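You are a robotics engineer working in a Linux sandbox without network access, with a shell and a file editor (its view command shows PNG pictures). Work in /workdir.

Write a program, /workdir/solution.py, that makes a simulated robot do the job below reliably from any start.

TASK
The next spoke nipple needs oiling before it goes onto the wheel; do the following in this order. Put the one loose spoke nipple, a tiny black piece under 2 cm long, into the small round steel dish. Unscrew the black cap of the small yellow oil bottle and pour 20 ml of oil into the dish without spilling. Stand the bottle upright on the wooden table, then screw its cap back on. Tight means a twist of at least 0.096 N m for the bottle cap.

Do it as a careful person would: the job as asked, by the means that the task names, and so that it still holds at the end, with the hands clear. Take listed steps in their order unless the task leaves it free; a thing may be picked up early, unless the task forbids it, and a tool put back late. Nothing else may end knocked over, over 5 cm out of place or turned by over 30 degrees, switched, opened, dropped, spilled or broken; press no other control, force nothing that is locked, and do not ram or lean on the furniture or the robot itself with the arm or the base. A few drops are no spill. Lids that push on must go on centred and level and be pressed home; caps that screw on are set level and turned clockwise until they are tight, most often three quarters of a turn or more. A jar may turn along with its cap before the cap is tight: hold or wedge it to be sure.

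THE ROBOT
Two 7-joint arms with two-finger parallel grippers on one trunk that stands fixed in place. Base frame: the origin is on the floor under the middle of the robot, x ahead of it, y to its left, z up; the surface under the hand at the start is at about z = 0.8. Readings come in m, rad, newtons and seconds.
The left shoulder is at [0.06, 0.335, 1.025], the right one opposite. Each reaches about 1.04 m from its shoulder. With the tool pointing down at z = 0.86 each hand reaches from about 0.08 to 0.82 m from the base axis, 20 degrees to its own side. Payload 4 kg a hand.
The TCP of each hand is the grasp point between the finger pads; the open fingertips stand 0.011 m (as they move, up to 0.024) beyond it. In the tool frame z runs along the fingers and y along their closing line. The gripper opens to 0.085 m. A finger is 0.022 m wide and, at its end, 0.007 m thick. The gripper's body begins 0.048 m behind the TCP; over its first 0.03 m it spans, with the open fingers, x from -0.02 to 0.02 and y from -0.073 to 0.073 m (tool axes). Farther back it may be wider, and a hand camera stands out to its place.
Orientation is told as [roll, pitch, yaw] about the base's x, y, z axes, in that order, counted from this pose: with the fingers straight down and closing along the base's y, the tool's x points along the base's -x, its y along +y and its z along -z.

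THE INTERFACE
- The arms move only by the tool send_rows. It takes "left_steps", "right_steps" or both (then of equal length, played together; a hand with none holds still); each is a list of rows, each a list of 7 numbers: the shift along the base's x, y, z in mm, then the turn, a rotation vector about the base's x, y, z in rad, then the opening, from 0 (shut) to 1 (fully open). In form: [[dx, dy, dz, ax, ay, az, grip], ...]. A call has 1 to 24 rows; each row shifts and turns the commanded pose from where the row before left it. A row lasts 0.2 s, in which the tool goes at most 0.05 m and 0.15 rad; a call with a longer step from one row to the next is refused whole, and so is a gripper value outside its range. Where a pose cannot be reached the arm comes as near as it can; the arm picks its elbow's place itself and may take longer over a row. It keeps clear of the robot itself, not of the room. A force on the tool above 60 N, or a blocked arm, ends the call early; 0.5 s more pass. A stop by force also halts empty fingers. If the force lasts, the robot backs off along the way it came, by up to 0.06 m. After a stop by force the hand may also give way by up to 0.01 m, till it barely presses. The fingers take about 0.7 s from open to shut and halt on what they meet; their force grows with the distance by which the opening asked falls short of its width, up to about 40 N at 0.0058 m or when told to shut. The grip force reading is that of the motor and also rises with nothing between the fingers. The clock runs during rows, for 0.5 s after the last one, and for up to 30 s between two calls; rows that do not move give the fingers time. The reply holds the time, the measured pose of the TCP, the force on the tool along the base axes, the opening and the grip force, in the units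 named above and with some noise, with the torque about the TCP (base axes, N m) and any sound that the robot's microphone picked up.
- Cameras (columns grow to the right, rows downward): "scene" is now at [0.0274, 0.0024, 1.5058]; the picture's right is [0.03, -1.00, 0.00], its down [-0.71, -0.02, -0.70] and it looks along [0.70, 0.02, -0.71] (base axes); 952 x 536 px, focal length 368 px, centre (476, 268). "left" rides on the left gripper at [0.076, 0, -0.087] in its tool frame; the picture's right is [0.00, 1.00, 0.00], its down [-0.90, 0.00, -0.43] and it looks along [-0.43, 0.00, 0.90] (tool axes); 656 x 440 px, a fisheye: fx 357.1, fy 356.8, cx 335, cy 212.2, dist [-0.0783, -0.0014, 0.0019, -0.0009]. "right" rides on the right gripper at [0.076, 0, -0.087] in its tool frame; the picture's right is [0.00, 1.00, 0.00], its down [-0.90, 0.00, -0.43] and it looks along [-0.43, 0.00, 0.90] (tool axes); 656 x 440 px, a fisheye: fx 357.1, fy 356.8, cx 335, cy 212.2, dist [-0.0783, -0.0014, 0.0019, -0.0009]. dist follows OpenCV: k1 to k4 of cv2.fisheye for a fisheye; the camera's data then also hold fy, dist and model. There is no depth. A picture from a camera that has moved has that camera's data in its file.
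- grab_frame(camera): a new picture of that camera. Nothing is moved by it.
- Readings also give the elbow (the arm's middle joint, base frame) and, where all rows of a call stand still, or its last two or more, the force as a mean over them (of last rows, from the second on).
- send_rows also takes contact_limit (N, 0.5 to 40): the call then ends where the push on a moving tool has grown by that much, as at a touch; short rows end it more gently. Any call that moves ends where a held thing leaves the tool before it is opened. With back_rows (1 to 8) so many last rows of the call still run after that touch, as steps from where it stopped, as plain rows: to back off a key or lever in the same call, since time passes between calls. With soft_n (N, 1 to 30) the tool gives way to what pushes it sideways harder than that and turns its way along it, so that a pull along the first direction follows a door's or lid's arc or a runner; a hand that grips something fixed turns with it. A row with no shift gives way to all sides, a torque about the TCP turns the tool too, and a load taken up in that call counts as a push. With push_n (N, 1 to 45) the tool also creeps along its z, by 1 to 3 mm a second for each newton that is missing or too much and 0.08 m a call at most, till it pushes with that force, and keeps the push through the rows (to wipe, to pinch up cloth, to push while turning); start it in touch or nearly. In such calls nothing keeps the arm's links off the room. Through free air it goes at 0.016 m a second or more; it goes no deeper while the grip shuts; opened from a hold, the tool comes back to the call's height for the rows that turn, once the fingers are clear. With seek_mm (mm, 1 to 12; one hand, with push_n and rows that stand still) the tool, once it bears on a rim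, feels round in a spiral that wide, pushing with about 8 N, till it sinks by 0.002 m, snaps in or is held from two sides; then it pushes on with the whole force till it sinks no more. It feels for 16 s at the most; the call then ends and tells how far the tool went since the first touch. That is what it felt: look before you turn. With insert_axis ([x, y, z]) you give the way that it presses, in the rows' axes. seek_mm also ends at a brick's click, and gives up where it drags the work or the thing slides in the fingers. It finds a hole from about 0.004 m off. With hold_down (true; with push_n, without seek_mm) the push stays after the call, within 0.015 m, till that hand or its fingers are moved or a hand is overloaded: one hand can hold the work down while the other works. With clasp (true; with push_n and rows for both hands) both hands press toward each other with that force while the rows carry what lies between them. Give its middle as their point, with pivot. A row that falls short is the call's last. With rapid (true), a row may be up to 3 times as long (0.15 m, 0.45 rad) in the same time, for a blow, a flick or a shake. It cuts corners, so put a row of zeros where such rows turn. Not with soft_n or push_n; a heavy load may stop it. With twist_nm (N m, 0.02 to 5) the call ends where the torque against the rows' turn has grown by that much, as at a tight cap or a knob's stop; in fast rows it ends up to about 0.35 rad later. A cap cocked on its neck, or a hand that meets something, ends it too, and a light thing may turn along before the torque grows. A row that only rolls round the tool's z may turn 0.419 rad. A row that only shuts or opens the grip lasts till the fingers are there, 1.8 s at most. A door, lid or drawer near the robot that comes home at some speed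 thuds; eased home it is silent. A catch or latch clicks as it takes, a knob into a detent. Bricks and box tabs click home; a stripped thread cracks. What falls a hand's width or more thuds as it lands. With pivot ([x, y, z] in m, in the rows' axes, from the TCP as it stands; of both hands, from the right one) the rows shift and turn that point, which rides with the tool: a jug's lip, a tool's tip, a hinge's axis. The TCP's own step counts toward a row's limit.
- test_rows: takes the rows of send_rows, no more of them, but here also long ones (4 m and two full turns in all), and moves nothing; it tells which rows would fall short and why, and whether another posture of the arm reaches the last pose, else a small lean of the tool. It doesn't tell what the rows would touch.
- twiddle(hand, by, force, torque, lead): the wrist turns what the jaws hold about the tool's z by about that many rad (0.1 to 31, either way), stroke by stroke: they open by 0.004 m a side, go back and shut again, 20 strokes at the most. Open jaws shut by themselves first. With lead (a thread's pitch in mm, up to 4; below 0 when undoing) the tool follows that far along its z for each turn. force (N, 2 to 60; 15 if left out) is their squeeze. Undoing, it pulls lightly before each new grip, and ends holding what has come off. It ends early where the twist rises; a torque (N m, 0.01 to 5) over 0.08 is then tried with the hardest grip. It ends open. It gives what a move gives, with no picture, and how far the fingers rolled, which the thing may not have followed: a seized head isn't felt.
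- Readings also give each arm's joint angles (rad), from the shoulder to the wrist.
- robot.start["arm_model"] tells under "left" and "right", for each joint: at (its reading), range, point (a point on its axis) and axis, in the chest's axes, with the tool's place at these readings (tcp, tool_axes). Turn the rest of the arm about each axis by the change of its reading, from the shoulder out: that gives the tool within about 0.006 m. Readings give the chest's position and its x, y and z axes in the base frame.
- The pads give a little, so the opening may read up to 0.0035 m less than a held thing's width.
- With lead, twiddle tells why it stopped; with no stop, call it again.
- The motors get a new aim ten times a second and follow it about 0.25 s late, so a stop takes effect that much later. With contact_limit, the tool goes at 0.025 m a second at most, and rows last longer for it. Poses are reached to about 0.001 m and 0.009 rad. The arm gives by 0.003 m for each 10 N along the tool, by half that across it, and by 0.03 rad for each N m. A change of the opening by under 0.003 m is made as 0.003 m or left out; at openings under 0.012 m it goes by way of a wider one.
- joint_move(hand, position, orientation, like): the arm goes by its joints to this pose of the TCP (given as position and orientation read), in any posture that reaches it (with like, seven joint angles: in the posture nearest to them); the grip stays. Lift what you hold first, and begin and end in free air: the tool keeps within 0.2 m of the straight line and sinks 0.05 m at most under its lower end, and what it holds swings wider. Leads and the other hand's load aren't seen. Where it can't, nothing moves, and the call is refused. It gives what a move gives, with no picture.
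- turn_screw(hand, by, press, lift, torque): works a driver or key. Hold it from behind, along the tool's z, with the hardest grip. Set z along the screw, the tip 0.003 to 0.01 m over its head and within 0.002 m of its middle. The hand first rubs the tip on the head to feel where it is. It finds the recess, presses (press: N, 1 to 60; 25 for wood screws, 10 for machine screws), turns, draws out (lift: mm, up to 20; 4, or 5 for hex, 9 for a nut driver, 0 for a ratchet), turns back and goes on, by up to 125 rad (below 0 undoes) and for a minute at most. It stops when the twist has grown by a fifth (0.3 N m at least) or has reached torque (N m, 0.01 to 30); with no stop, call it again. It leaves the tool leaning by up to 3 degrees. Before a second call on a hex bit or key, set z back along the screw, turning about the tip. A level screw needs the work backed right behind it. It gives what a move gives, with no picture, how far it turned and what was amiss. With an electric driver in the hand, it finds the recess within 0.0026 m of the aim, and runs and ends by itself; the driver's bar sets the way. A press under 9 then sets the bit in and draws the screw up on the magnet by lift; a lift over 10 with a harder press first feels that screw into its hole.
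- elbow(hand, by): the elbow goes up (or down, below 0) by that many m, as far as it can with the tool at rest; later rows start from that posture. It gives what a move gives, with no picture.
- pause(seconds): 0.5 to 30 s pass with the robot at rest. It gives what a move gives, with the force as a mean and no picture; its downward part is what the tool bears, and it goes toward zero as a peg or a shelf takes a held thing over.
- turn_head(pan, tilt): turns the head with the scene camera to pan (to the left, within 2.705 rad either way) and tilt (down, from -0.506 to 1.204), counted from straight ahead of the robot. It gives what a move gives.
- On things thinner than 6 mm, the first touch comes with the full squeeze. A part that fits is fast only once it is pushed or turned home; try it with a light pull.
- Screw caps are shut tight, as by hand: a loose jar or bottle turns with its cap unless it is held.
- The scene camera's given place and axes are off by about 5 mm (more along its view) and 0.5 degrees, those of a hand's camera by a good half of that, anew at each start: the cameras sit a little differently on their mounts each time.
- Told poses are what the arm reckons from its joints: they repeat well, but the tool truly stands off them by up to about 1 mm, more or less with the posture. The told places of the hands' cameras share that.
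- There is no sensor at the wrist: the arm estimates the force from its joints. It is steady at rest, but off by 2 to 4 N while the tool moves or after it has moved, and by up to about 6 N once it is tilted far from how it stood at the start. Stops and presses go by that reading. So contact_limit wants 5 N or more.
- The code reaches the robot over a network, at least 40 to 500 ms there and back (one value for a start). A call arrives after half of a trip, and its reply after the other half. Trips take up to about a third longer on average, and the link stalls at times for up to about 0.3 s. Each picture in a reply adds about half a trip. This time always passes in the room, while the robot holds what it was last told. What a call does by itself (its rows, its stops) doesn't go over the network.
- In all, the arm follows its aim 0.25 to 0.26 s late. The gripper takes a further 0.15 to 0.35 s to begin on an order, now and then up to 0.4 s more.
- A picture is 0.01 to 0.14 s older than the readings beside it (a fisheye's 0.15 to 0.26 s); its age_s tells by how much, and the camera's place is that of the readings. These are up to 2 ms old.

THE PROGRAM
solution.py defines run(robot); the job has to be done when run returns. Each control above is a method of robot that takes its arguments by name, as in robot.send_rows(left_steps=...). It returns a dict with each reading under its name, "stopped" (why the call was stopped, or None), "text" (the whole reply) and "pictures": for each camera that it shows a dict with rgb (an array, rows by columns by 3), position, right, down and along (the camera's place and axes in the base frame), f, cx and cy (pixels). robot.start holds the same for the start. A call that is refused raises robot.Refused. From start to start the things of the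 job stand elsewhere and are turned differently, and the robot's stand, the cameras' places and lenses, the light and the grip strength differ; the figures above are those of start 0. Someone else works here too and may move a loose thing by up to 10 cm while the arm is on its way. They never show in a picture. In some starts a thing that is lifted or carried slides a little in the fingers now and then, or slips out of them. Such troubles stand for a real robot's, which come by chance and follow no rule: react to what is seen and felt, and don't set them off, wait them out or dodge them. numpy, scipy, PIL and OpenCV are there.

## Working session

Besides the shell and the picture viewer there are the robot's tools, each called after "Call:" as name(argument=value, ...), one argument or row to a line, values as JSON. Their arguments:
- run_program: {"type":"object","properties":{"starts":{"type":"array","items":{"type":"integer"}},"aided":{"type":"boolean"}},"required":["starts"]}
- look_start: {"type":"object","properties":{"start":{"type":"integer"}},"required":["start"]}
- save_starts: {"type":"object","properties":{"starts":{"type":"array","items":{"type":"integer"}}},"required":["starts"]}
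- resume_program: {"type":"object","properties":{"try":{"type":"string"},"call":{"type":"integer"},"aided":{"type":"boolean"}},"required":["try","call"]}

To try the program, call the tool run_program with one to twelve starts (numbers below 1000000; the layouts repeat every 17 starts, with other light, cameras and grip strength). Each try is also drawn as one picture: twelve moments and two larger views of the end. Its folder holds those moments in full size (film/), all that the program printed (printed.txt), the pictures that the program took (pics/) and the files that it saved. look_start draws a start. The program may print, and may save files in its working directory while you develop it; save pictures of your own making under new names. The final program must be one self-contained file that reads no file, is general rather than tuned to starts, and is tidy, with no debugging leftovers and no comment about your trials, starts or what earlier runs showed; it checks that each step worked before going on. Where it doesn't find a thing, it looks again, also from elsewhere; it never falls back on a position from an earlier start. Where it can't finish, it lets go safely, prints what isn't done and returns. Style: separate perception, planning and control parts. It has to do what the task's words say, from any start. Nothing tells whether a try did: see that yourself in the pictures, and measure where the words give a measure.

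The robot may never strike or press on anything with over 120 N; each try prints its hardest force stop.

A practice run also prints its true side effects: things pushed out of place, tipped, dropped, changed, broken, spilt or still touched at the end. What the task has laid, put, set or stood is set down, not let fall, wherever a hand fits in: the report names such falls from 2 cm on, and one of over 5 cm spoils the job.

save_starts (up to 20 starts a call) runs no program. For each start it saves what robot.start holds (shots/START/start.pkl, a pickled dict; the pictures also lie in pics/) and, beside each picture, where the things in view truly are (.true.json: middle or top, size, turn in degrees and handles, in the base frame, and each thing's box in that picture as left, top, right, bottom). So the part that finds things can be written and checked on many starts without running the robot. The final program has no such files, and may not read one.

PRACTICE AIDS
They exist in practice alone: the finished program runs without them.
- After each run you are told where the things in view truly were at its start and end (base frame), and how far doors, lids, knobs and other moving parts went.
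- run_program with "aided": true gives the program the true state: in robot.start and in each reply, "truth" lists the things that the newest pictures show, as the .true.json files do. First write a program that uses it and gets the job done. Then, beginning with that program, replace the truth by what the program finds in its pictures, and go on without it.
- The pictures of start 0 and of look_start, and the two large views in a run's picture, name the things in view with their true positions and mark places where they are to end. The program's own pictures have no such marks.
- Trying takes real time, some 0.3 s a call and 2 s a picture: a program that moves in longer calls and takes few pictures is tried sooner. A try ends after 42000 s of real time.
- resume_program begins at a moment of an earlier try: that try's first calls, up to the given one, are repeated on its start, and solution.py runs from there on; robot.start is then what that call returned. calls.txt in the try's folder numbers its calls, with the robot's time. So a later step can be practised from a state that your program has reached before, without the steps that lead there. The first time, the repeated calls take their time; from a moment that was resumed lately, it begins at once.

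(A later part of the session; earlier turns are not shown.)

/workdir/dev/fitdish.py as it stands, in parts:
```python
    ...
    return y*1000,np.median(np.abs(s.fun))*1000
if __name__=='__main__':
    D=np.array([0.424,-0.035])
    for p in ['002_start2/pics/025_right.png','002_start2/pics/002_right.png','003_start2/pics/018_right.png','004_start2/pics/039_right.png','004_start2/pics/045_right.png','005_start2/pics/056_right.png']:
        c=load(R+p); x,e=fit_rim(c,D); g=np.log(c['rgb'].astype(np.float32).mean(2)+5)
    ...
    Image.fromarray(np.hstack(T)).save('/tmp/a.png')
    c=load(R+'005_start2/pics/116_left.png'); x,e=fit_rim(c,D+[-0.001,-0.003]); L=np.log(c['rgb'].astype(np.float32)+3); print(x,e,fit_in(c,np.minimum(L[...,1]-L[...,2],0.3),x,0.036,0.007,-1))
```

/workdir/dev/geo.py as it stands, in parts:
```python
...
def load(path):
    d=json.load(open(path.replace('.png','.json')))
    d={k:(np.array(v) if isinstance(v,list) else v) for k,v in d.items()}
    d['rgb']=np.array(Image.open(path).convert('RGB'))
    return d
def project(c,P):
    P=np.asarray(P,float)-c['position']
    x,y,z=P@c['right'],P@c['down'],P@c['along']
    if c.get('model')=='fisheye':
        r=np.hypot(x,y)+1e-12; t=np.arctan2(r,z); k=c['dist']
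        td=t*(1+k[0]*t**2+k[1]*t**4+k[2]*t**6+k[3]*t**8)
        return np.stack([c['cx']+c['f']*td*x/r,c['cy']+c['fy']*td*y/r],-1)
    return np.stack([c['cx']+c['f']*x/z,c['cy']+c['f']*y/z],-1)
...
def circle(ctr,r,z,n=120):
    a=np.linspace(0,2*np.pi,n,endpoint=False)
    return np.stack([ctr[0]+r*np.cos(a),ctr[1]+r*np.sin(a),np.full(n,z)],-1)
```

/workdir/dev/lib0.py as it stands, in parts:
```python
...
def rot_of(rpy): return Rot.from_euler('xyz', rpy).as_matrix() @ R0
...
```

View /tmp/a.png

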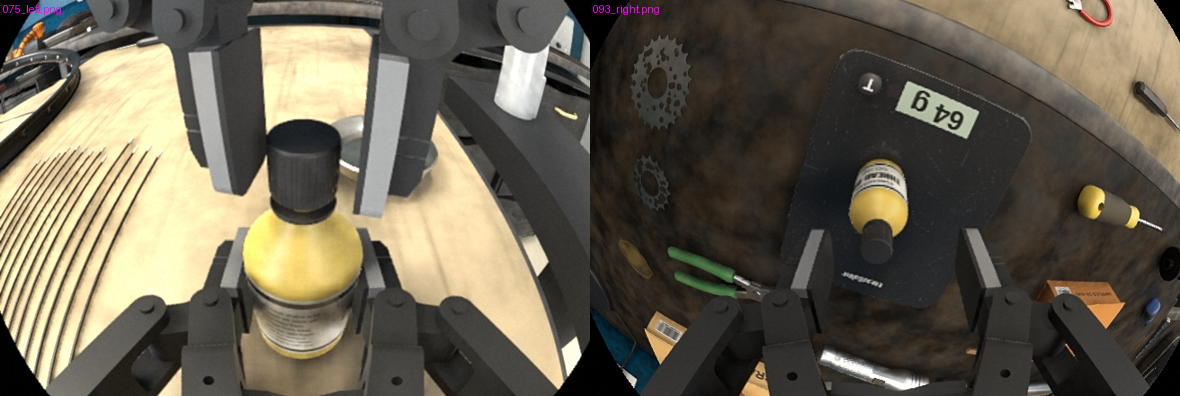

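```bash
cd /workdir/dev && cat > /tmp/t.py <<'EOF'
import sys; sys.path.insert(0,'/workdir/dev')
from geo import *
import pickle
from lib0 import rot_of
T=[]; rel=[]
for s in range(17):
    d=pickle.load(open(f'/workdir/shots/{s}/start.pkl','rb'))
    for h in ('left','right'):
        c=d['pictures'][h]; p=np.array(d[h+'_position']); R=rot_of(d[h+'_orientation'])
        rel.append(np.r_[R.T@(c['position']-p)*1000,R.T@c['along'],R.T@c['right'],c['f'],c['cx'],c['cy']])
        if s in (2,5,9) :
            ims=[]
            for sg,x0 in ((-1,150),(1,420)):
                im=cv2.resize(c['rgb'][250:400,x0:x0+110],None,fx=3,fy=3,interpolation=cv2.INTER_CUBIC)
                for q in ([0.011,0.0425,0.011],[-0.011,0.0425,0.011],[0.011,0.0495,0.011],[0.011,0.0425,-0.026],[-0.011,0.0425,-0.026]):
                    u=project(c,p+R@(np.array(q)*[1,sg,1])); cv2.circle(im,(int((u[0]-x0+.5)*3),int((u[1]-250+.5)*3)),2,(255,0,0),-1)
                ims.append(im)
            T.append(np.hstack(ims))
np.set_printoptions(precision=4,suppress=True,linewidth=200)
rel=np.array(rel); print(rel.mean(0)); print(rel.std(0))
Image.fromarray(np.vstack([np.hstack(T[0::2]),np.hstack(T[1::2])])).save('/tmp/a.png')
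EOF
python3 /tmp/t.py
```

```text
[ 76.3828  -0.1147 -86.2543  -0.4301  -0.0002   0.9028  -0.0001   1.       0.0002 357.1    335.     212.2   ]
[0.8393 0.6853 0.2132 0.0009 0.001  0.0004 0.0009 0.     0.001  0.     0.     0.    ]
```

View /tmp/a.png

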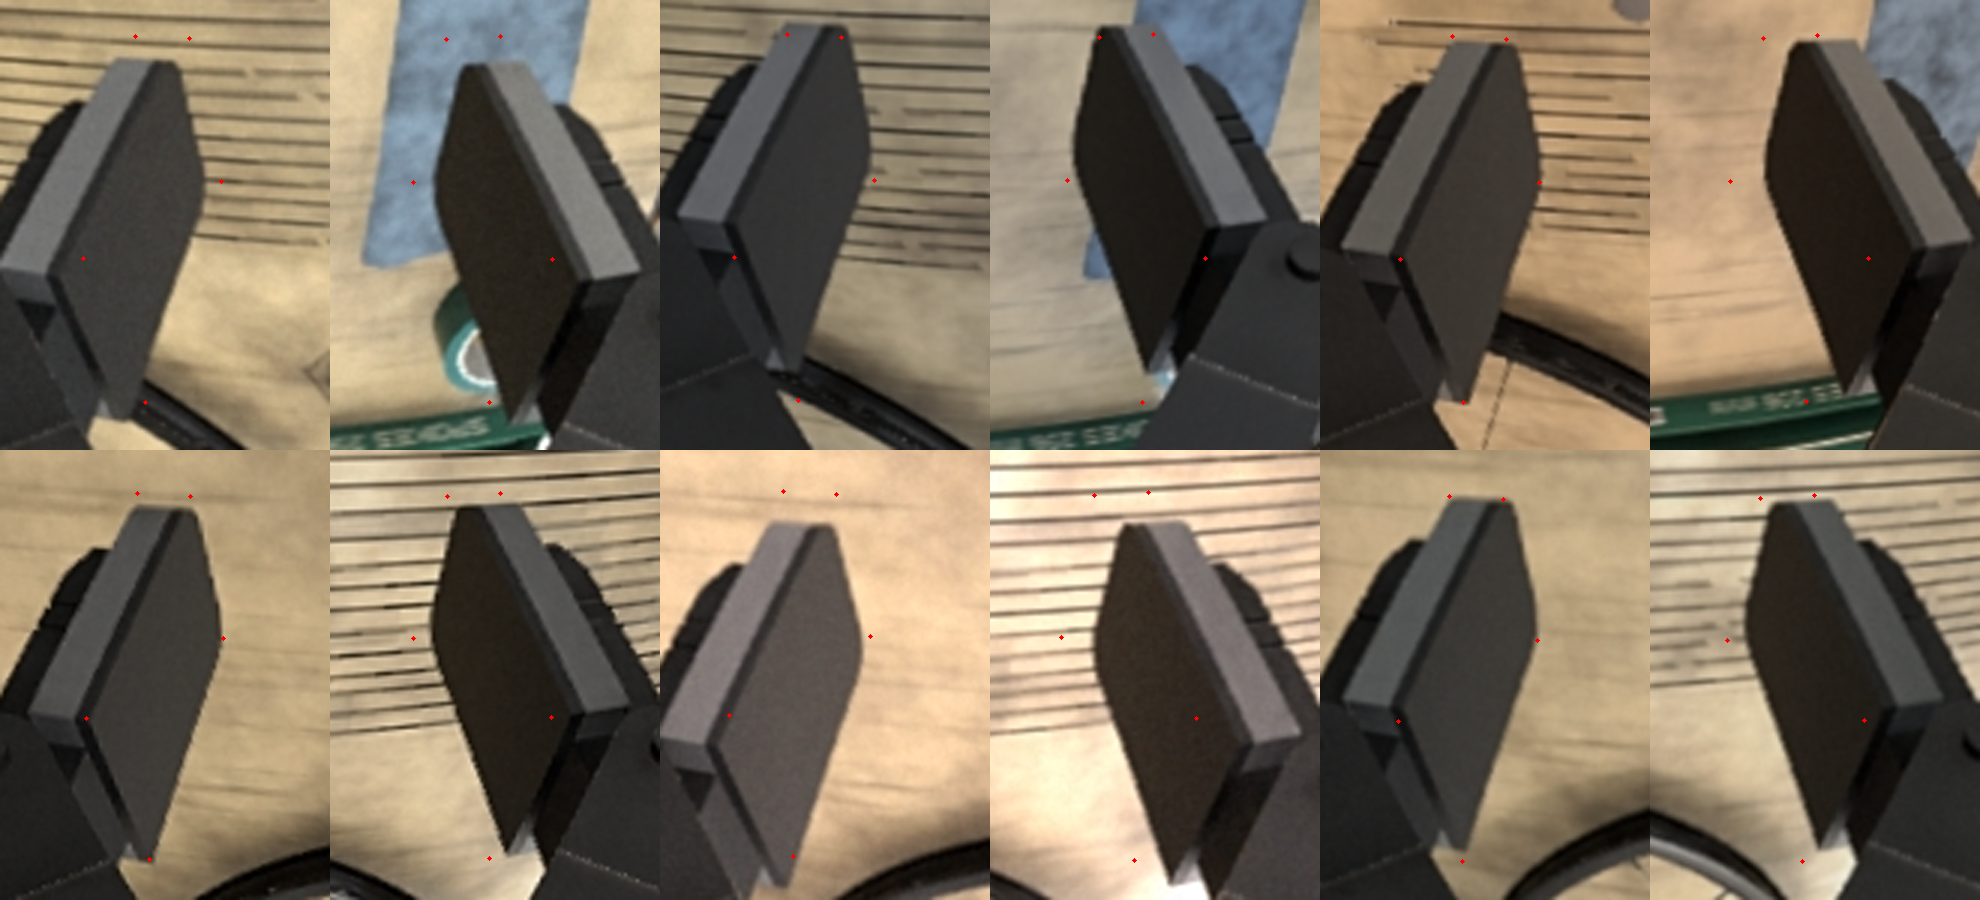

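```bash
cd /workdir/dev && cat > core.py <<'EOF'
import cv2
import numpy as np
from scipy import ndimage
from scipy.optimize import least_squares
from scipy.spatial.transform import Rotation

UP = np.array([0.0, 0.0, 1.0])
TOOL_DOWN = np.diag([-1.0, 1.0, -1.0])


def turn(vector):
    return Rotation.from_rotvec(vector).as_matrix()


def unit(v):
    return v / np.linalg.norm(v, axis=-1, keepdims=True)


class View:
    """A picture with its camera's place and axes (columns: right, down, along)."""

    def __init__(self, picture, shift=np.zeros(3), twist=np.zeros(3)):
        self.picture = picture
        axes = np.column_stack([picture["right"], picture["down"], picture["along"]])
        self.place = np.asarray(picture["position"], float) + axes @ shift
        self.axes = axes @ turn(twist)
        self.focal = np.array([picture["f"], picture.get("fy", picture["f"])])
        self.centre = np.array([picture["cx"], picture["cy"]])
        self.fisheye = picture.get("model") == "fisheye"
        self.rgb = picture["rgb"]

    def _bend(self, angle):
        return 1 + sum(k * angle ** (2 * i + 2) for i, k in enumerate(self.picture["dist"]))

    def project(self, points):
        local = (np.asarray(points, float) - self.place) @ self.axes
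        if not self.fisheye:
            return self.centre + self.focal * local[..., :2] / np.maximum(local[..., 2:], 1e-6)
        radial = np.linalg.norm(local[..., :2], axis=-1, keepdims=True) + 1e-12
        angle = np.minimum(np.arctan2(radial, local[..., 2:]), 1.5)
        return self.centre + self.focal * local[..., :2] * angle * self._bend(angle) / radial

    def rays(self, pixels):
        flat = (np.asarray(pixels, float) - self.centre) / self.focal
        if not self.fisheye:
            return unit(np.concatenate([flat, np.ones_like(flat[..., :1])], -1)) @ self.axes.T
        radial = np.linalg.norm(flat, axis=-1, keepdims=True) + 1e-12
        angle = radial
        for _ in range(8):
            angle = radial / self._bend(angle)
        return np.concatenate([flat * np.sin(angle) / radial, np.cos(angle)], -1) @ self.axes.T

    def on_plane(self, pixels, z):
        rays = self.rays(pixels)
        return self.place + rays * (z - self.place[2]) / rays[..., 2:]

    def shows(self, pixels, margin=2):
        height, width = self.rgb.shape[:2]
        inside = ((pixels >= margin) & (pixels <= np.array([width, height]) - 1 - margin)).all(-1)
        if self.fisheye:
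            inside &= np.linalg.norm(pixels - self.centre, axis=-1) < 335 - margin
        return inside


def sample(image, pixels):
    flat = np.asarray(pixels, np.float32).reshape(-1, 2)
    count = len(flat)
    flat = np.pad(flat, ((0, -count % 512), (0, 0))).reshape(-1, 512, 2)
    values = cv2.remap(image, flat, None, cv2.INTER_LINEAR, borderMode=cv2.BORDER_REPLICATE)
    return values.reshape(-1, *image.shape[2:])[:count].reshape(*np.shape(pixels)[:-1], *image.shape[2:])


def find_edges(image, pixels, normals, reach):
    """Along each normal: where `image` rises most steeply (px from the point), and by how much."""
    offsets = np.arange(-reach - 1.5, reach + 1.6, 0.25)
    along = normals[:, ::-1] * [1, -1]
    spots = pixels[:, None] + offsets[:, None] * normals[:, None]
    profile = sum(sample(image, spots + k * along[:, None]) for k in (-1, 0, 1)) / 3
    slope = ndimage.gaussian_filter1d(profile, 3.0, axis=1, order=1, mode="nearest")[:, 5:-5] * 4
    best = np.clip(slope.argmax(1), 1, slope.shape[1] - 2)
    low, peak, high = (slope[np.arange(len(best)), best + k] for k in (-1, 0, 1))
    is_peak = (peak >= low) & (peak >= high)
    fraction = np.clip(0.5 * (high - low) / np.maximum(2 * peak - low - high, 1e-9), -0.5, 0.5)
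    return offsets[5:-5][best] + 0.25 * fraction, np.where(is_peak, peak, 0.0)


def fit_outline(outline, start, spread, reaches, prior=None):
    """Fits parameters so that a projected outline lies on edges of the picture.

    outline(parameters) gives a list of (pixels, normals, image, least slope); the image rises
    along the normals. spread is how far each parameter is expected to lie from prior.
    Returns the parameters and the share of each part's points that found an edge there.
    """
    start, spread = np.asarray(start, float), np.asarray(spread, float)
    prior = start if prior is None else np.asarray(prior, float)
    now = start
    for reach in reaches:
        parts = outline(now)
        found = [find_edges(image, pixels, normals, reach) for pixels, normals, image, _ in parts]
        seen = [slope > part[3] for (_, slope), part in zip(found, parts)]
        use = np.concatenate(seen)
        pixels = np.concatenate([part[0] for part in parts])
        normals = np.concatenate([part[1] for part in parts])
        offsets = np.concatenate([offset for offset, _ in found])
        slopes = []
        for step in np.diag(spread * 0.02):
            moved = np.concatenate([part[0] for part in outline(now + step)])
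            slopes.append(((moved - pixels) * normals).sum(1) / 0.02)
        slopes = np.array(slopes).T
        change, scale = np.zeros(len(now)), max(0.5, reach / 4)
        for wide in (4, 3, 2, 1.5, 1, 1, 1):
            weight = use / (1 + ((offsets - slopes @ change) / (scale * wide)) ** 2) ** 2
            normal = slopes.T @ (slopes * weight[:, None]) + np.eye(len(now))
            change = np.linalg.solve(normal, slopes.T @ (weight * offsets) - (now - prior) / spread)
        now = now + change * spread
    good = use & (np.abs(offsets - slopes @ change) < 1.0)
    bounds = np.cumsum([len(s) for s in seen])[:-1]
    return now, np.array([part.mean() if len(part) else 0.0 for part in np.split(good, bounds)])


def edge_of(view, points, inward, image, least):
    """One part of an outline: `image` falls from the points (in order along it) towards `inward`."""
    pixels = view.project(points)
    normals = unit(np.gradient(pixels, axis=0)[:, ::-1] * [1, -1] + 1e-12)
    normals *= np.where(((pixels - view.project(inward)) * normals).sum(1) < 0, -1, 1)[:, None]
    return pixels, normals, image, np.where(view.shows(pixels), least, np.inf)
EOF
cat > /tmp/t.py <<'EOF'
import sys; sys.path.insert(0,'/workdir/dev')
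from core import *
import pickle
from lib0 import rot_of
np.set_printoptions(precision=2,suppress=True,linewidth=200)
def segs(m):
    A,Bq,C,Dq=m
    return [((0.010,0.0445,A),(0.010,0.0485,A),8),((0.007,Bq,0.011),(-0.007,Bq,0.011),16),((-0.011,C,0.004),(-0.011,C,-0.02),20),((0.011,Dq,0.007),(0.011,Dq,0.002),6)]
def calib(c,p,R,m,x0=None):
    img=np.sqrt(c['rgb'].astype(np.float32).mean(2))
    def outline(x):
        v=View(c,x[:3],x[3:]); out=[]
        for s in (-1,1):
            for a,b,n in segs(m):
                P=np.linspace(a,b,n)*[1,s,1]
                out.append(edge_of(v,p+P@R.T,p+R@[0.004,s*0.046,-0.005],img,0.5))
        return out
    if x0 is None:
        g=np.arange(-0.007,0.0071,0.001); best=(-1e9,None)
        for dz in (-0.004,0,0.004):
            o=outline(np.array([0,0,dz,0,0,0])); px=np.concatenate([q[0] for q in o]); nn=np.concatenate([q[1] for q in o])
            sh=np.stack(np.meshgrid(g,g),-1).reshape(-1,2); U=px[None]-sh[:,None]*357/0.125
            sc=np.minimum(sample(img,U+2.5*nn)-sample(img,U-2.5*nn),3).mean(1)
            if sc.max()>best[0]: best=(sc.max(),np.r_[sh[sc.argmax()],dz,0,0,0])
        x0=best[1]
    x,q=fit_outline(outline,x0,[0.003]*3+[0.004]*3,(5,3,2),prior=np.zeros(6))
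    o=outline(x); res=[np.median(find_edges(img,a,b,2)[0]) for a,b,_,_ in o]
    return x,q,np.array(res)
if __name__=='__main__':
  data=[]
  for s in range(17):
    d=pickle.load(open(f'/workdir/shots/{s}/start.pkl','rb'))
    for h in ('left','right'): data.append((d['pictures'][h],np.array(d[h+'_position']),rot_of(d[h+'_orientation'])))
  for m in ([0.011,0.0425,0.0425,0.05],[0.0100,0.0425,0.0425,0.05],[0.009,0.0427,0.0427,0.05]):
    r=[calib(*d,m) for d in data]
    X=np.array([a[0] for a in r])*1000
    print(m,'\nmean',X.mean(0),'std',X.std(0),'\nq',np.mean([a[1] for a in r],0),np.min([a[1].mean() for a in r]),'res',np.median([a[2] for a in r],0))
  print(X[4:6])
EOF
cp /tmp/t.py fing.py; python3 /tmp/t.py
```

```text
[0.011, 0.0425, 0.0425, 0.05] 
mean [-0.14 -0.33  0.36  0.17  0.08  0.4 ] std [1.6  1.89 3.71 0.54 1.05 2.99] 
q [0.65 1.   0.36 0.58 0.56 1.   0.43 0.54] 0.45625 res [-0.05 -0.02 -1.74 -0.31 -0.02 -0.04 -2.05 -0.42]
[0.01, 0.0425, 0.0425, 0.05] 
mean [-0.2   0.38  0.83  0.06  0.4   0.79] std [1.58 1.79 3.66 0.44 1.11 2.36] 
q [0.31 1.   0.76 0.04 0.23 0.92 0.93 0.02] 0.4515625 res [-1.38  0.04 -0.07 -2.12 -1.82  0.06 -0.05 -2.12]
[0.009, 0.0427, 0.0427, 0.05] 
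mean [-0.22  0.36  0.25  0.06  0.59  0.44] std [1.57 1.76 3.71 0.49 1.17 2.84] 
q [0.89 1.   0.87 0.02 0.81 1.   0.99 0.  ] 0.44375 res [ 0.02  0.03 -0.05 -2.12 -0.14  0.07 -0.06 -2.12]
[[-0.15  0.15  5.27  0.4  -1.04 -2.31]
 [-1.15  0.81  1.24 -0.22  1.52  2.39]]
```

```bash
cd /workdir/dev && cat > /tmp/t.py <<'EOF'
import sys; sys.path.insert(0,'/workdir/dev')
from fing import *
data=[]
for s in range(17):
    d=pickle.load(open(f'/workdir/shots/{s}/start.pkl','rb'))
    for h in ('left','right'): data.append((d['pictures'][h],np.array(d[h+'_position']),rot_of(d[h+'_orientation'])))
for m in ([0.009,0.0427,0.0427,0.0492],[0.0095,0.0427,0.0429,0.0493],[0.0095,0.04265,0.04275,0.0492],[0.0092,0.0427,0.0428,0.0491]):
    r=[calib(*d,m) for d in data]
    X=np.array([a[0] for a in r])*1000
    print(m,'\nmean',X.mean(0),'std',X.std(0),'\nq',np.mean([a[1] for a in r],0),np.min([a[1].mean() for a in r]),'res',np.median([a[2] for a in r],0))
print(np.c_[X,[a[1].mean() for a in r]])
EOF
python3 /tmp/t.py
```

```text
[0.009, 0.0427, 0.0427, 0.0492] 
mean [-0.19  0.37  0.32  0.32  0.69  0.6 ] std [1.61 1.76 3.51 0.52 1.12 2.8 ] 
q [0.9  0.97 0.85 0.85 0.81 1.   0.99 0.67] 0.390625 res [ 0.04  0.   -0.1  -0.26 -0.12  0.07 -0.11 -0.4 ]
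[0.0095, 0.0427, 0.0429, 0.0493] 
mean [-0.22  0.01  0.08  0.01  0.62  0.4 ] std [1.58 1.76 3.72 0.56 1.14 2.88] 
q [0.89 1.   0.87 0.86 0.84 1.   0.99 0.72] 0.575 res [ 0.04  0.02 -0.01  0.14 -0.09  0.06 -0.08 -0.01]
[0.0095, 0.04265, 0.04275, 0.0492] 
mean [-0.2   0.19  0.31  0.44  0.52  0.62] std [1.56 1.76 3.71 0.55 1.16 2.53] 
q [0.87 1.   0.87 0.87 0.76 1.   0.99 0.72] 0.54375 res [-0.08  0.07 -0.13 -0.03 -0.24  0.09 -0.12 -0.15]
[0.0092, 0.0427, 0.0428, 0.0491] 
mean [-0.2   0.2   0.24 -0.09  0.66  0.53] std [1.6  1.76 3.57 0.54 1.12 2.78] 
q [0.89 0.97 0.85 0.84 0.83 1.   0.99 0.73] 0.45312499999999994 res [ 0.05  0.03  0.01  0.18 -0.09  0.07 -0.05  0.04]
[[-4.23 -2.65  0.92  0.59 -0.47  2.32  0.7 ]
 [ 2.04 -0.52 -3.45  0.41  1.25  0.23  1.  ]
 [ 1.57  2.43  0.82 -0.9  -0.62 -4.01  0.95]
 [-2.1  -0.78  5.49  0.36 -0.38 -3.74  1.  ]
 [-0.17 -0.01  5.18  0.34 -0.98 -2.5   0.67]
 [-1.14  0.64  1.2  -0.62  1.44  2.44  1.  ]
 [-1.93 -0.52 -6.78 -0.7   0.2  -0.19  0.79]
 [-2.    1.41  1.51 -0.28  0.6   2.39  0.96]
 [ 2.25  0.28 -5.69 -0.38  0.9   1.21  0.45]
 [ 0.92  1.96  3.72 -0.21  2.4   1.64  1.  ]
 [-0.19  2.9  -1.3  -0.97 -0.53 -1.72  0.81]
 [-1.79 -0.6   5.8   0.48  1.18  0.2   1.  ]
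 [ 2.44 -0.15  1.8  -0.03  2.9   4.5   0.86]
 [ 0.27  2.82 -3.96 -1.18  0.36 -0.1   1.  ]
 [ 0.49 -1.74  2.95  0.48 -1.5  -5.04  0.89]
 [ 1.13 -3.81  0.79  0.3   2.22  4.25  1.  ]
 [-0.78 -0.73 -4.01  0.19  1.27  1.87  0.93]
 [-1.49  0.94 -1.18 -0.24 -0.31  1.64  0.95]
 [-2.51  1.92  3.64  0.24  0.43 -0.78  0.88]
 [-1.33  1.63  0.7  -0.17 -0.07 -2.92  1.  ]
 [ 0.88 -1.52 -0.31  0.37  2.13  5.75  0.93]
 [-0.5   1.72  4.86 -0.42  1.76  3.82  0.98]
 [-1.93  2.1  -1.31 -1.05 -0.89  0.07  0.97]
 [-0.51 -1.91 -1.85 -0.45 -1.17 -5.31  1.  ]
 [-2.23  0.78 -4.49 -0.33 -0.98 -1.85  0.74]
 [ 0.07  2.9  -4.36 -0.25  1.5   2.39  1.  ]
 [ 0.89  0.64  5.66 -0.05  0.67  0.69  0.57]
 [ 1.92 -0.44 -6.36 -0.16  1.15 -2.44  1.  ]
 [ 1.18  1.05  2.66  0.11  1.07  0.14  0.57]
 [ 1.17 -3.74 -0.31  0.82  1.52  2.84  0.96]
 [ 1.16 -0.37 -2.27  0.33  1.21  2.26  0.93]
 [-1.66  1.4   2.45 -0.78  1.31  4.07  1.  ]
 [ 0.01  0.55  2.71  0.13  1.45  3.27  0.64]
 [ 1.33 -1.93  3.04  1.12  1.42  0.52  1.  ]]
```

```bash
cd /workdir/dev && cat > /tmp/t.py <<'EOF'
import sys; sys.path.insert(0,'/workdir/dev')
from fing import *
from geo import load
m=[0.0093,0.0427,0.04285,0.0492]
R_='/workdir/runs/'
d=pickle.load(open('/workdir/shots/2/start.pkl','rb'))
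L=[(R_+'003_start2/pics/000_left.png',d['left_position'],d['left_orientation']),
(R_+'003_start2/pics/023_left.png',[0.5345, 0.297, 0.9504],[0.002, 1.309, 1.579]),
(R_+'003_start2/pics/025_left.png',[0.534, 0.2961, 0.8638],[-0.002, 1.316, 1.566]),
(R_+'003_start2/pics/028_left.png',[0.5342, 0.2104, 0.8419],[-0.002, 1.305, 1.572]),
(R_+'003_start2/pics/000_right.png',d['right_position'],d['right_orientation']),
(R_+'002_start2/pics/002_right.png',[0.5303, -0.1711, 0.9496],[0.0, 0.002, 0.0]),
(R_+'002_start2/pics/025_right.png',[0.4243, -0.0353, 0.9003],[0.004, 0.0, -0.002])]
for f,p,o in L:
    c=load(f); p=np.array(p); R=rot_of(o)
    x,q,res=calib(c,p,R,m)
    v=View(c,x[:3],x[3:])
    print(f[-20:],(R.T@(c['position']-p))*1000,(R.T@c['along'])*1000,x*1000,q.mean().round(2),'true rel',R.T@(v.place-p)*1000)
print(calib(*[d['pictures']['left'],np.array(d['left_position']),rot_of(d['left_orientation'])],m))
EOF
python3 /tmp/t.py
```

```text
t2/pics/000_left.png [ 76.53  -0.18 -86.55] [-428.59   -0.15  903.46] [-0.18 -0.09  5.13  0.33 -0.94 -2.59] 0.69 true rel [ 74.41  -0.36 -81.88]
t2/pics/023_left.png [ 75.7    0.55 -86.86] [-426.77    0.05  904.38] [-0.78 -0.74  4.92  0.5  -1.48 -2.79] 0.55 true rel [ 74.26  -0.23 -82.09]
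t2/pics/025_left.png [ 76.43   0.44 -86.66] [-431.56    0.94  902.1 ] [-0.78 -0.53  5.2   0.72 -1.5  -2.21] 0.55 true rel [ 74.66  -0.34 -81.74]
t2/pics/028_left.png [ 76.16   0.95 -86.86] [-428.86    0.92  903.38] [-1.31 -0.61  5.12  0.61 -1.65 -2.79] 0.56 true rel [ 74.52  -0.36 -81.97]
2/pics/000_right.png [ 77.5  -0.2 -86.2] [-429.8   -0.9  902.9] [-1.13  0.56  1.15 -0.66  1.41  2.5 ] 1.0 true rel [ 76.5   -1.33 -85.4 ]
2/pics/002_right.png [ 77.67  -0.3  -86.14] [-430.51   -1.1   902.64] [-0.99  0.64  1.17 -0.62  1.46  2.46] 0.98 true rel [ 76.59  -1.29 -85.36]
2/pics/025_right.png [ 77.7    0.69 -86.1 ] [-429.2    -2.35  903.3 ] [-1.92  0.85  0.94 -0.73  1.91  4.38] 1.0 true rel [ 76.53  -1.23 -85.63]
(array([-0.  , -0.  ,  0.01,  0.  , -0.  , -0.  ]), array([1.  , 1.  , 0.95, 0.5 , 0.25, 1.  , 0.8 , 0.  ]), array([ 0.05,  0.05, -0.05,  0.46, -0.58, -0.06,  0.06, -0.04]))
```

```bash
cd /workdir/dev && cat > /tmp/t.py <<'EOF'
import sys; sys.path.insert(0,'/workdir/dev')
from core import *
from geo import load
from PIL import Image
R_='/workdir/runs/'
cal={'left':(np.array([-0.78,-0.55,5.1])/1000,np.array([0.6,-1.4,-2.5])/1000),'right':(np.array([-1.1,0.6,1.15])/1000,np.array([-0.65,1.4,2.5])/1000)}
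L=[('003_start2/pics/025_left.png',[0.534,0.206,0.8],[0,0,1]),('003_start2/pics/028_left.png',[0.534,0.206,0.8],[0,0,1]),('006_start2/pics/053_left.png',[0.480,0.089,0.8],[0,0,1]),('004_start2/pics/045_right.png',[0.480,0.089,0.8],[0,0,1])]
T=[]
for f,b,a in L:
    v=View(load(R_+f),*cal['left' if 'left' in f else 'right']); b=np.array(b)
    u=v.project(b+[0,0,0.055]); h=0.058/np.linalg.norm(v.place-b-[0,0,0.055])*357; S=450/h
    M=np.array([[S,0,240-S*u[0]],[0,S,480-S*u[1]]]); im=cv2.warpAffine(v.rgb,M,(480,900),flags=cv2.INTER_CUBIC)
    an=np.linspace(0,2*np.pi,40,endpoint=False)
    for r,z,col in [(0.019,0.0,(255,0,0)),(0.019,0.052,(255,0,0)),(0.019,0.058,(0,0,255)),(0.0085,0.078,(0,255,0)),(0.0058,0.093,(255,0,255)),(0.009,0.096,(0,255,255))]:
        for q in v.project(b+np.stack([r*np.cos(an),r*np.sin(an),0*an+z],-1)): cv2.circle(im,tuple(np.round(M@[*q,1]).astype(int)),1,col,-1)
    T.append(im)
Image.fromarray(np.hstack(T)).save('/tmp/a.png')
EOF
python3 /tmp/t.py
```

```text
(no output)
```

View /tmp/a.png

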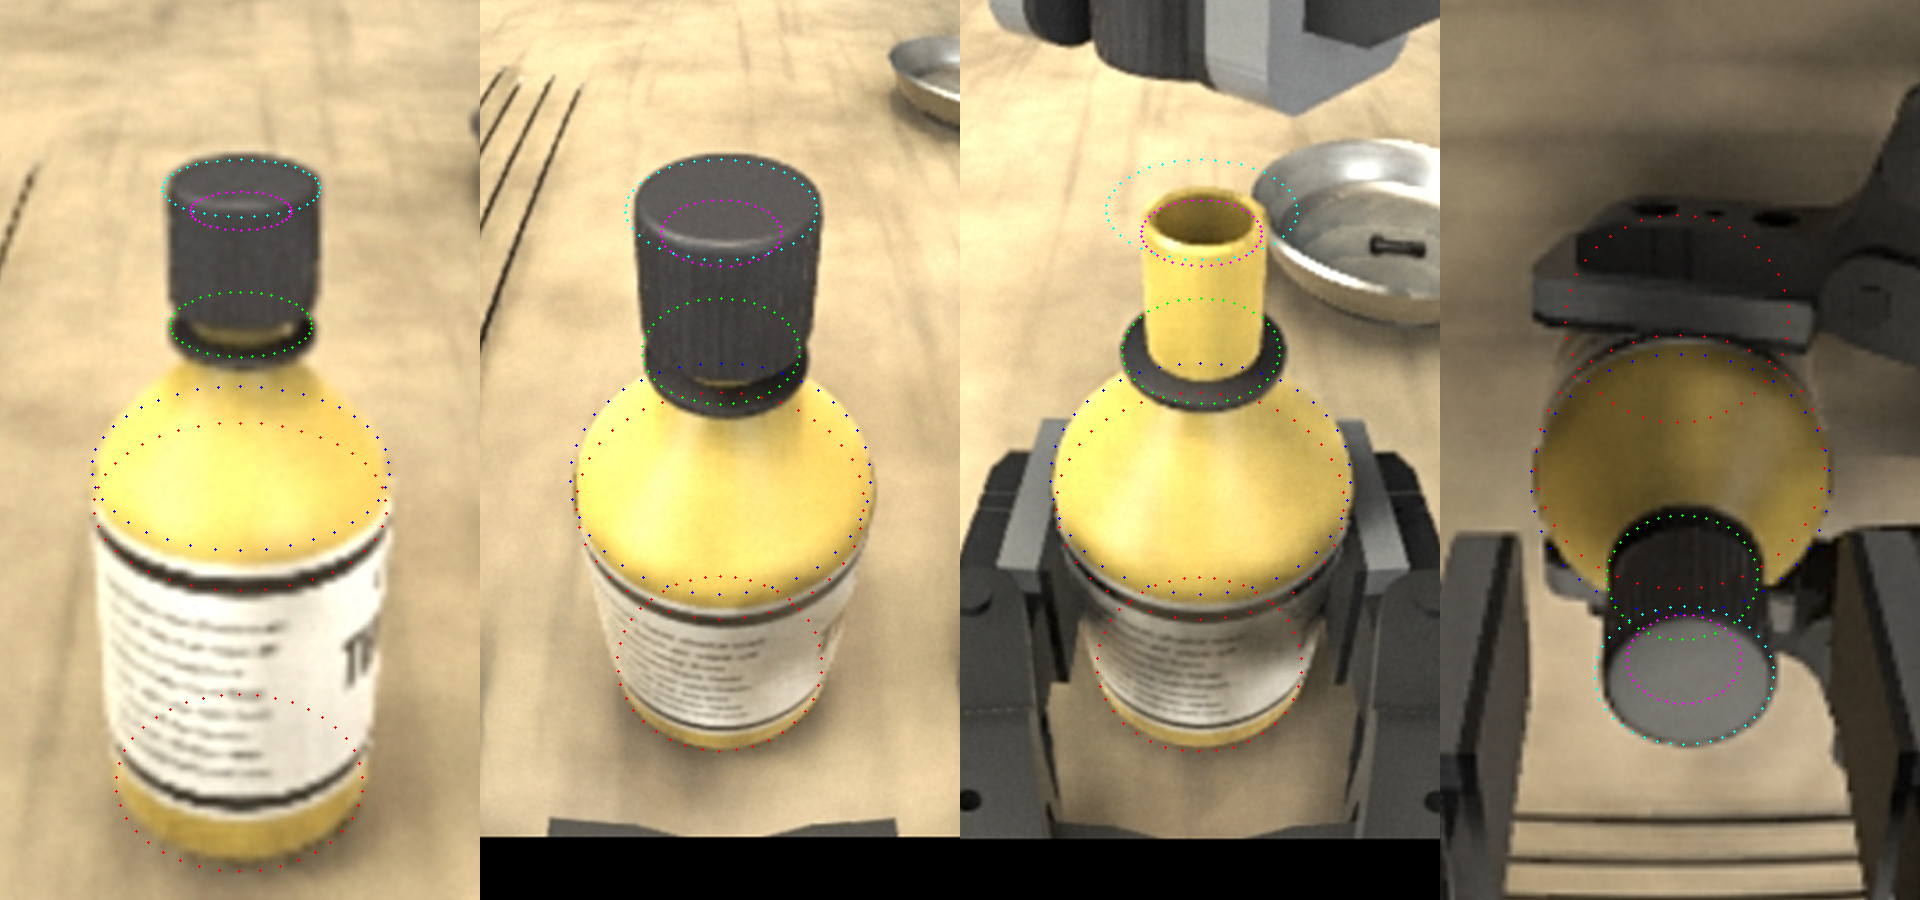

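```bash
cd /workdir/dev && cat > fitbottle.py <<'EOF'
import sys; sys.path.insert(0,'/workdir/dev')
from core import *
from geo import load
from PIL import Image
from lib0 import side,Rz
np.set_printoptions(precision=2,suppress=True,linewidth=200)
R_='/workdir/runs/'
cal={'left':(np.array([-0.78,-0.55,5.1])/1000,np.array([0.6,-1.4,-2.5])/1000),'right':(np.array([-1.1,0.6,1.15])/1000,np.array([-0.65,1.4,2.5])/1000)}
class Round:
    def __init__(s,view,foot,axis):
        s.view,s.foot,s.axis=view,foot,axis
        d=view.place-foot; s.h=d@axis; d=d-s.h*axis; s.rho=np.linalg.norm(d); s.front=d/s.rho; s.side=np.cross(axis,s.front)
    def at(s,r,h,a):
        r,h,a=[np.asarray(q,float)[...,None] for q in np.broadcast_arrays(r,h,a)]
        return s.foot+h*s.axis+r*(np.cos(a)*s.front+np.sin(a)*s.side)
    def limb(s,a,b,n,sign):
        r,h=np.linspace(a,b,n).T; lean=(a[0]-b[0])/(b[1]-a[1])
        return s.at(r,h,sign*np.arccos(np.clip((r-lean*(s.h-h))/s.rho,-0.95,0.95)))
def imgs(v):
    f=v.rgb.astype(np.float32); yel=(f[...,:2].min(2)-f[...,2])/(f[...,:2].mean(2)+25)
    return -yel*10,np.sqrt(f[...,:2].mean(2))
names='lt lb r1 h1 r2 h2 rr hr rn hn rc hc'.split()
m0=np.array([55,9,16.5,63,9,72,8.8,77.3,6,93.7,8.8,96.3])/1000
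def outl(v,I,foot,axis,m,capped):
    lt,lb,r1,h1,r2,h2,rr,hr,rn,hn,rc,hc=m; o=Round(v,foot,axis); pale,light=I; out=[]
    a=np.linspace(-1,1,24); el=np.arctan2(o.h-0.06,o.rho)
    out.append(edge_of(v,o.at(0.019,lt,a*1.1),o.at(0.019,lt+0.003,a*1.1),pale,0.4))
    if el<0.9: out.append(edge_of(v,o.at(0.019,lb,a*0.8),o.at(0.019,lb-0.003,a*0.8),pale,0.4))
    out.append(edge_of(v,o.at(rr,hr,a*(1.2 if el>0.3 else 0.6)),o.at(rr-0.001,hr+0.001,a*(1.2 if el>0.3 else 0.6)),light,0.5))
    for sg in (-1,1):
        out.append(edge_of(v,o.limb((0.019,0.056),(0.019,0.059),5,sg),o.at(0,0.058,0),pale,0.25))
        if el<0.75: out.append(edge_of(v,o.limb((r1,0.063),(r2,0.072),10,sg),o.at(0,0.063,0),pale,0.25))
        if capped: out.append(edge_of(v,o.limb((rc,0.083),(rc,0.094),10,sg),o.at(0,0.088,0),light,0.5))
        else: out.append(edge_of(v,o.limb((rn,0.084),(rn,0.092),10,sg),o.at(0,0.088,0),pale,0.25))
    if el>0.2:
        if capped: out.append(edge_of(v,o.at(rc-0.0004,hc,np.pi+a*1.1),o.at(0,0.088,0),light,0.5))
        else: out.append(edge_of(v,o.at(rn-0.0002,hn,np.pi+a*1.1),o.at(0,0.088,0),pale,0.25))
    return out
L=[('003_start2/pics/025_left.png',[0.5338,0.206,0.8],1),('003_start2/pics/023_left.png',[0.5338,0.206,0.8],1),('003_start2/pics/028_left.png',[0.5338,0.206,0.8],1),('006_start2/pics/053_left.png',[0.4798,0.089,0.8003],0),('006_start2/pics/065_left.png',[0.4798,0.089,0.8003],1),('004_start2/pics/039_right.png',[0.4798,0.089,0.8003],1)]
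V=[View(load(R_+f),*cal['left' if 'left' in f else 'right']) for f,_,_ in L]; I=[imgs(v) for v in V]
def outline(x):
    out=[]
    for i,(v,(f,b,c)) in enumerate(zip(V,L)): out+=outl(v,I[i],np.array(b)+x[12+3*i:15+3*i],UP,x[:12],c)
    return out
x,q=fit_outline(outline,np.r_[m0,np.zeros(3*len(L))],[0.002]*12+[0.0003]*3*len(L),(6,4,3,2,2))
print(dict(zip(names,(x[:12]*1000).round(2)))); print(x[12:].reshape(-1,3)*1000); print(q)
T=[]
for i,(v,(f,b,c)) in enumerate(zip(V,L)):
    b=np.array(b); u=v.project(b+[0,0,0.055]); h=0.058/np.linalg.norm(v.place-b-[0,0,0.055])*357; S=320/h
    M=np.array([[S,0,160-S*u[0]],[0,S,330-S*u[1]]]); im=cv2.warpAffine(v.rgb,M,(320,620),flags=cv2.INTER_CUBIC)
    for part in outl(v,I[i],b+x[12+3*i:15+3*i],UP,x[:12],c):
        for p in part[0]: cv2.circle(im,tuple(np.round(M@[*p,1]).astype(int)),1,(255,0,0),-1)
    T.append(im)
Image.fromarray(np.hstack(T)).save('/tmp/a.png')
EOF
python3 fitbottle.py
```

```text
{'lt': np.float64(55.7), 'lb': np.float64(10.26), 'r1': np.float64(15.28), 'h1': np.float64(63.0), 'r2': np.float64(7.08), 'h2': np.float64(72.0), 'rr': np.float64(8.69), 'hr': np.float64(76.55), 'rn': np.float64(6.05), 'hn': np.float64(94.14), 'rc': np.float64(8.79), 'hc': np.float64(97.13)}
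[[ 0.01 -0.22 -0.18]
 [ 0.01 -0.1  -0.04]
 [-0.38  0.65  0.23]
 [-0.16  0.22  0.18]
 [-0.05  0.42 -0.07]
 [-0.26  0.04 -0.14]]
[1.   1.   1.   1.   0.9  1.   0.8  0.9  1.   1.   1.   0.92 1.   1.   1.   1.   1.   1.   1.   0.92 1.   0.4  1.   1.   1.   1.   1.   1.   1.   0.   1.   0.   0.7  0.88 1.   1.   1.   0.8  1.
 0.2  0.6  1.   1.   1.   1.   0.7  1.   1.   0.83]
```

View /tmp/a.png

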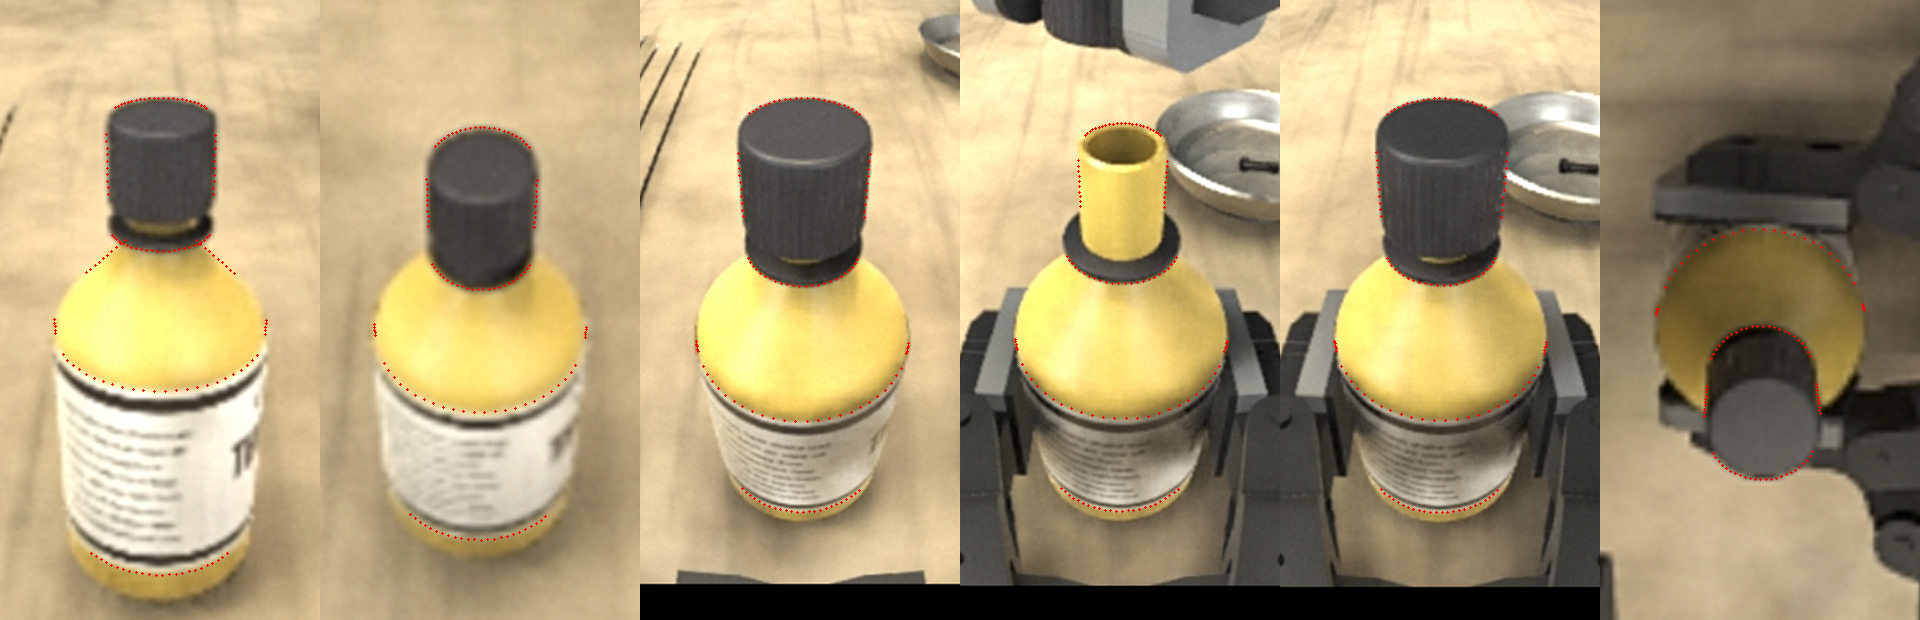

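```bash
cd /workdir/dev && cat > fitdish2.py <<'EOF'
import sys; sys.path.insert(0,'/workdir/dev')
from core import *
from geo import load
from PIL import Image
np.set_printoptions(precision=2,suppress=True,linewidth=200)
R_='/workdir/runs/'
cal={'left':(np.array([-0.78,-0.55,5.1])/1000,np.array([0.6,-1.4,-2.5])/1000),'right':(np.array([-1.1,0.6,1.15])/1000,np.array([-0.65,1.4,2.5])/1000)}
def V(f): return View(load(R_+f),*cal['left' if 'left' in f else 'right'])
def circ(c,r,dz=0,n=120):
    a=np.linspace(0,2*np.pi,n,endpoint=False); return c+np.stack([r*np.cos(a),r*np.sin(a),0*a+dz],-1)
def warm(v):
    f=v.rgb.astype(np.float32); return 10*(f[...,0]-f[...,2])/(f[...,0]+f[...,2]+40)
D=np.array([0.424,-0.035,0.821])
if __name__=='__main__':
    fs=['002_start2/pics/025_right.png','002_start2/pics/002_right.png','003_start2/pics/018_right.png','004_start2/pics/039_right.png','004_start2/pics/045_right.png','005_start2/pics/056_right.png','005_start2/pics/096_right.png','005_start2/pics/119_right.png','005_start2/pics/116_left.png','006_start2/pics/053_left.png']
    T=[]
    for f in fs:
        v=V(f); W=warm(v)
        x,q=fit_outline(lambda x:[edge_of(v,circ(np.r_[x[:2],0.821],x[2]),np.r_[x[:2],0.821],W,0.12)],[*D[:2],0.0415],[0.003,0.003,0.002],(5,3,2))
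        y,q2=fit_outline(lambda x:[edge_of(v,circ(x,0.0418),x,W,0.12)],D,[0.003,0.003,0.003],(5,3,2))
        print(f,x*1000,q,y*1000,q2)
        u=v.project(D); h=0.052/np.linalg.norm(v.place-D)*357; S=190/h
        M=np.array([[S,0,190-S*u[0]],[0,S,190-S*u[1]]]); im=cv2.warpAffine(cv2.applyColorMap(np.clip(W*50+80,0,255).astype(np.uint8),cv2.COLORMAP_TURBO)[...,::-1],M,(380,380),flags=cv2.INTER_CUBIC)
        for p in v.project(circ(y,0.0418,n=40)): cv2.circle(im,tuple(np.round(M@[*p,1]).astype(int)),1,(0,0,0),-1)
        T.append(im)
    Image.fromarray(np.vstack([np.hstack(T[:5]),np.hstack(T[5:])])).save('/tmp/a.png')
EOF
python3 fitdish2.py
```

```text
002_start2/pics/025_right.png [422.45 -33.95  41.36] [0.8] [423.23 -33.93 819.32] [0.81]
002_start2/pics/002_right.png [424.54 -36.89  41.16] [0.59] [424.09 -34.97 818.04] [0.61]
003_start2/pics/018_right.png [422.25 -34.59  41.21] [0.69] [423.31 -34.56 818.97] [0.7]
004_start2/pics/039_right.png [423.18 -34.1   41.67] [0.95] [423.24 -34.47 820.3 ] [0.95]
004_start2/pics/045_right.png [423.42 -34.    41.73] [0.94] [423.45 -34.19 820.73] [0.94]
005_start2/pics/056_right.png [423.38 -35.98  41.52] [0.95] [423.59 -35.32 820.08] [0.94]
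005_start2/pics/096_right.png [423.51 -35.93  41.42] [0.54] [423.78 -35.   819.68] [0.53]
005_start2/pics/119_right.png [423.57 -35.89  41.46] [0.63] [423.81 -35.09 819.92] [0.63]
005_start2/pics/116_left.png [424.03 -34.18  42.11] [0.48] [424.15 -33.64 821.41] [0.48]
006_start2/pics/053_left.png [424.49 -33.2   41.56] [0.72] [424.14 -34.35 820.29] [0.72]
```

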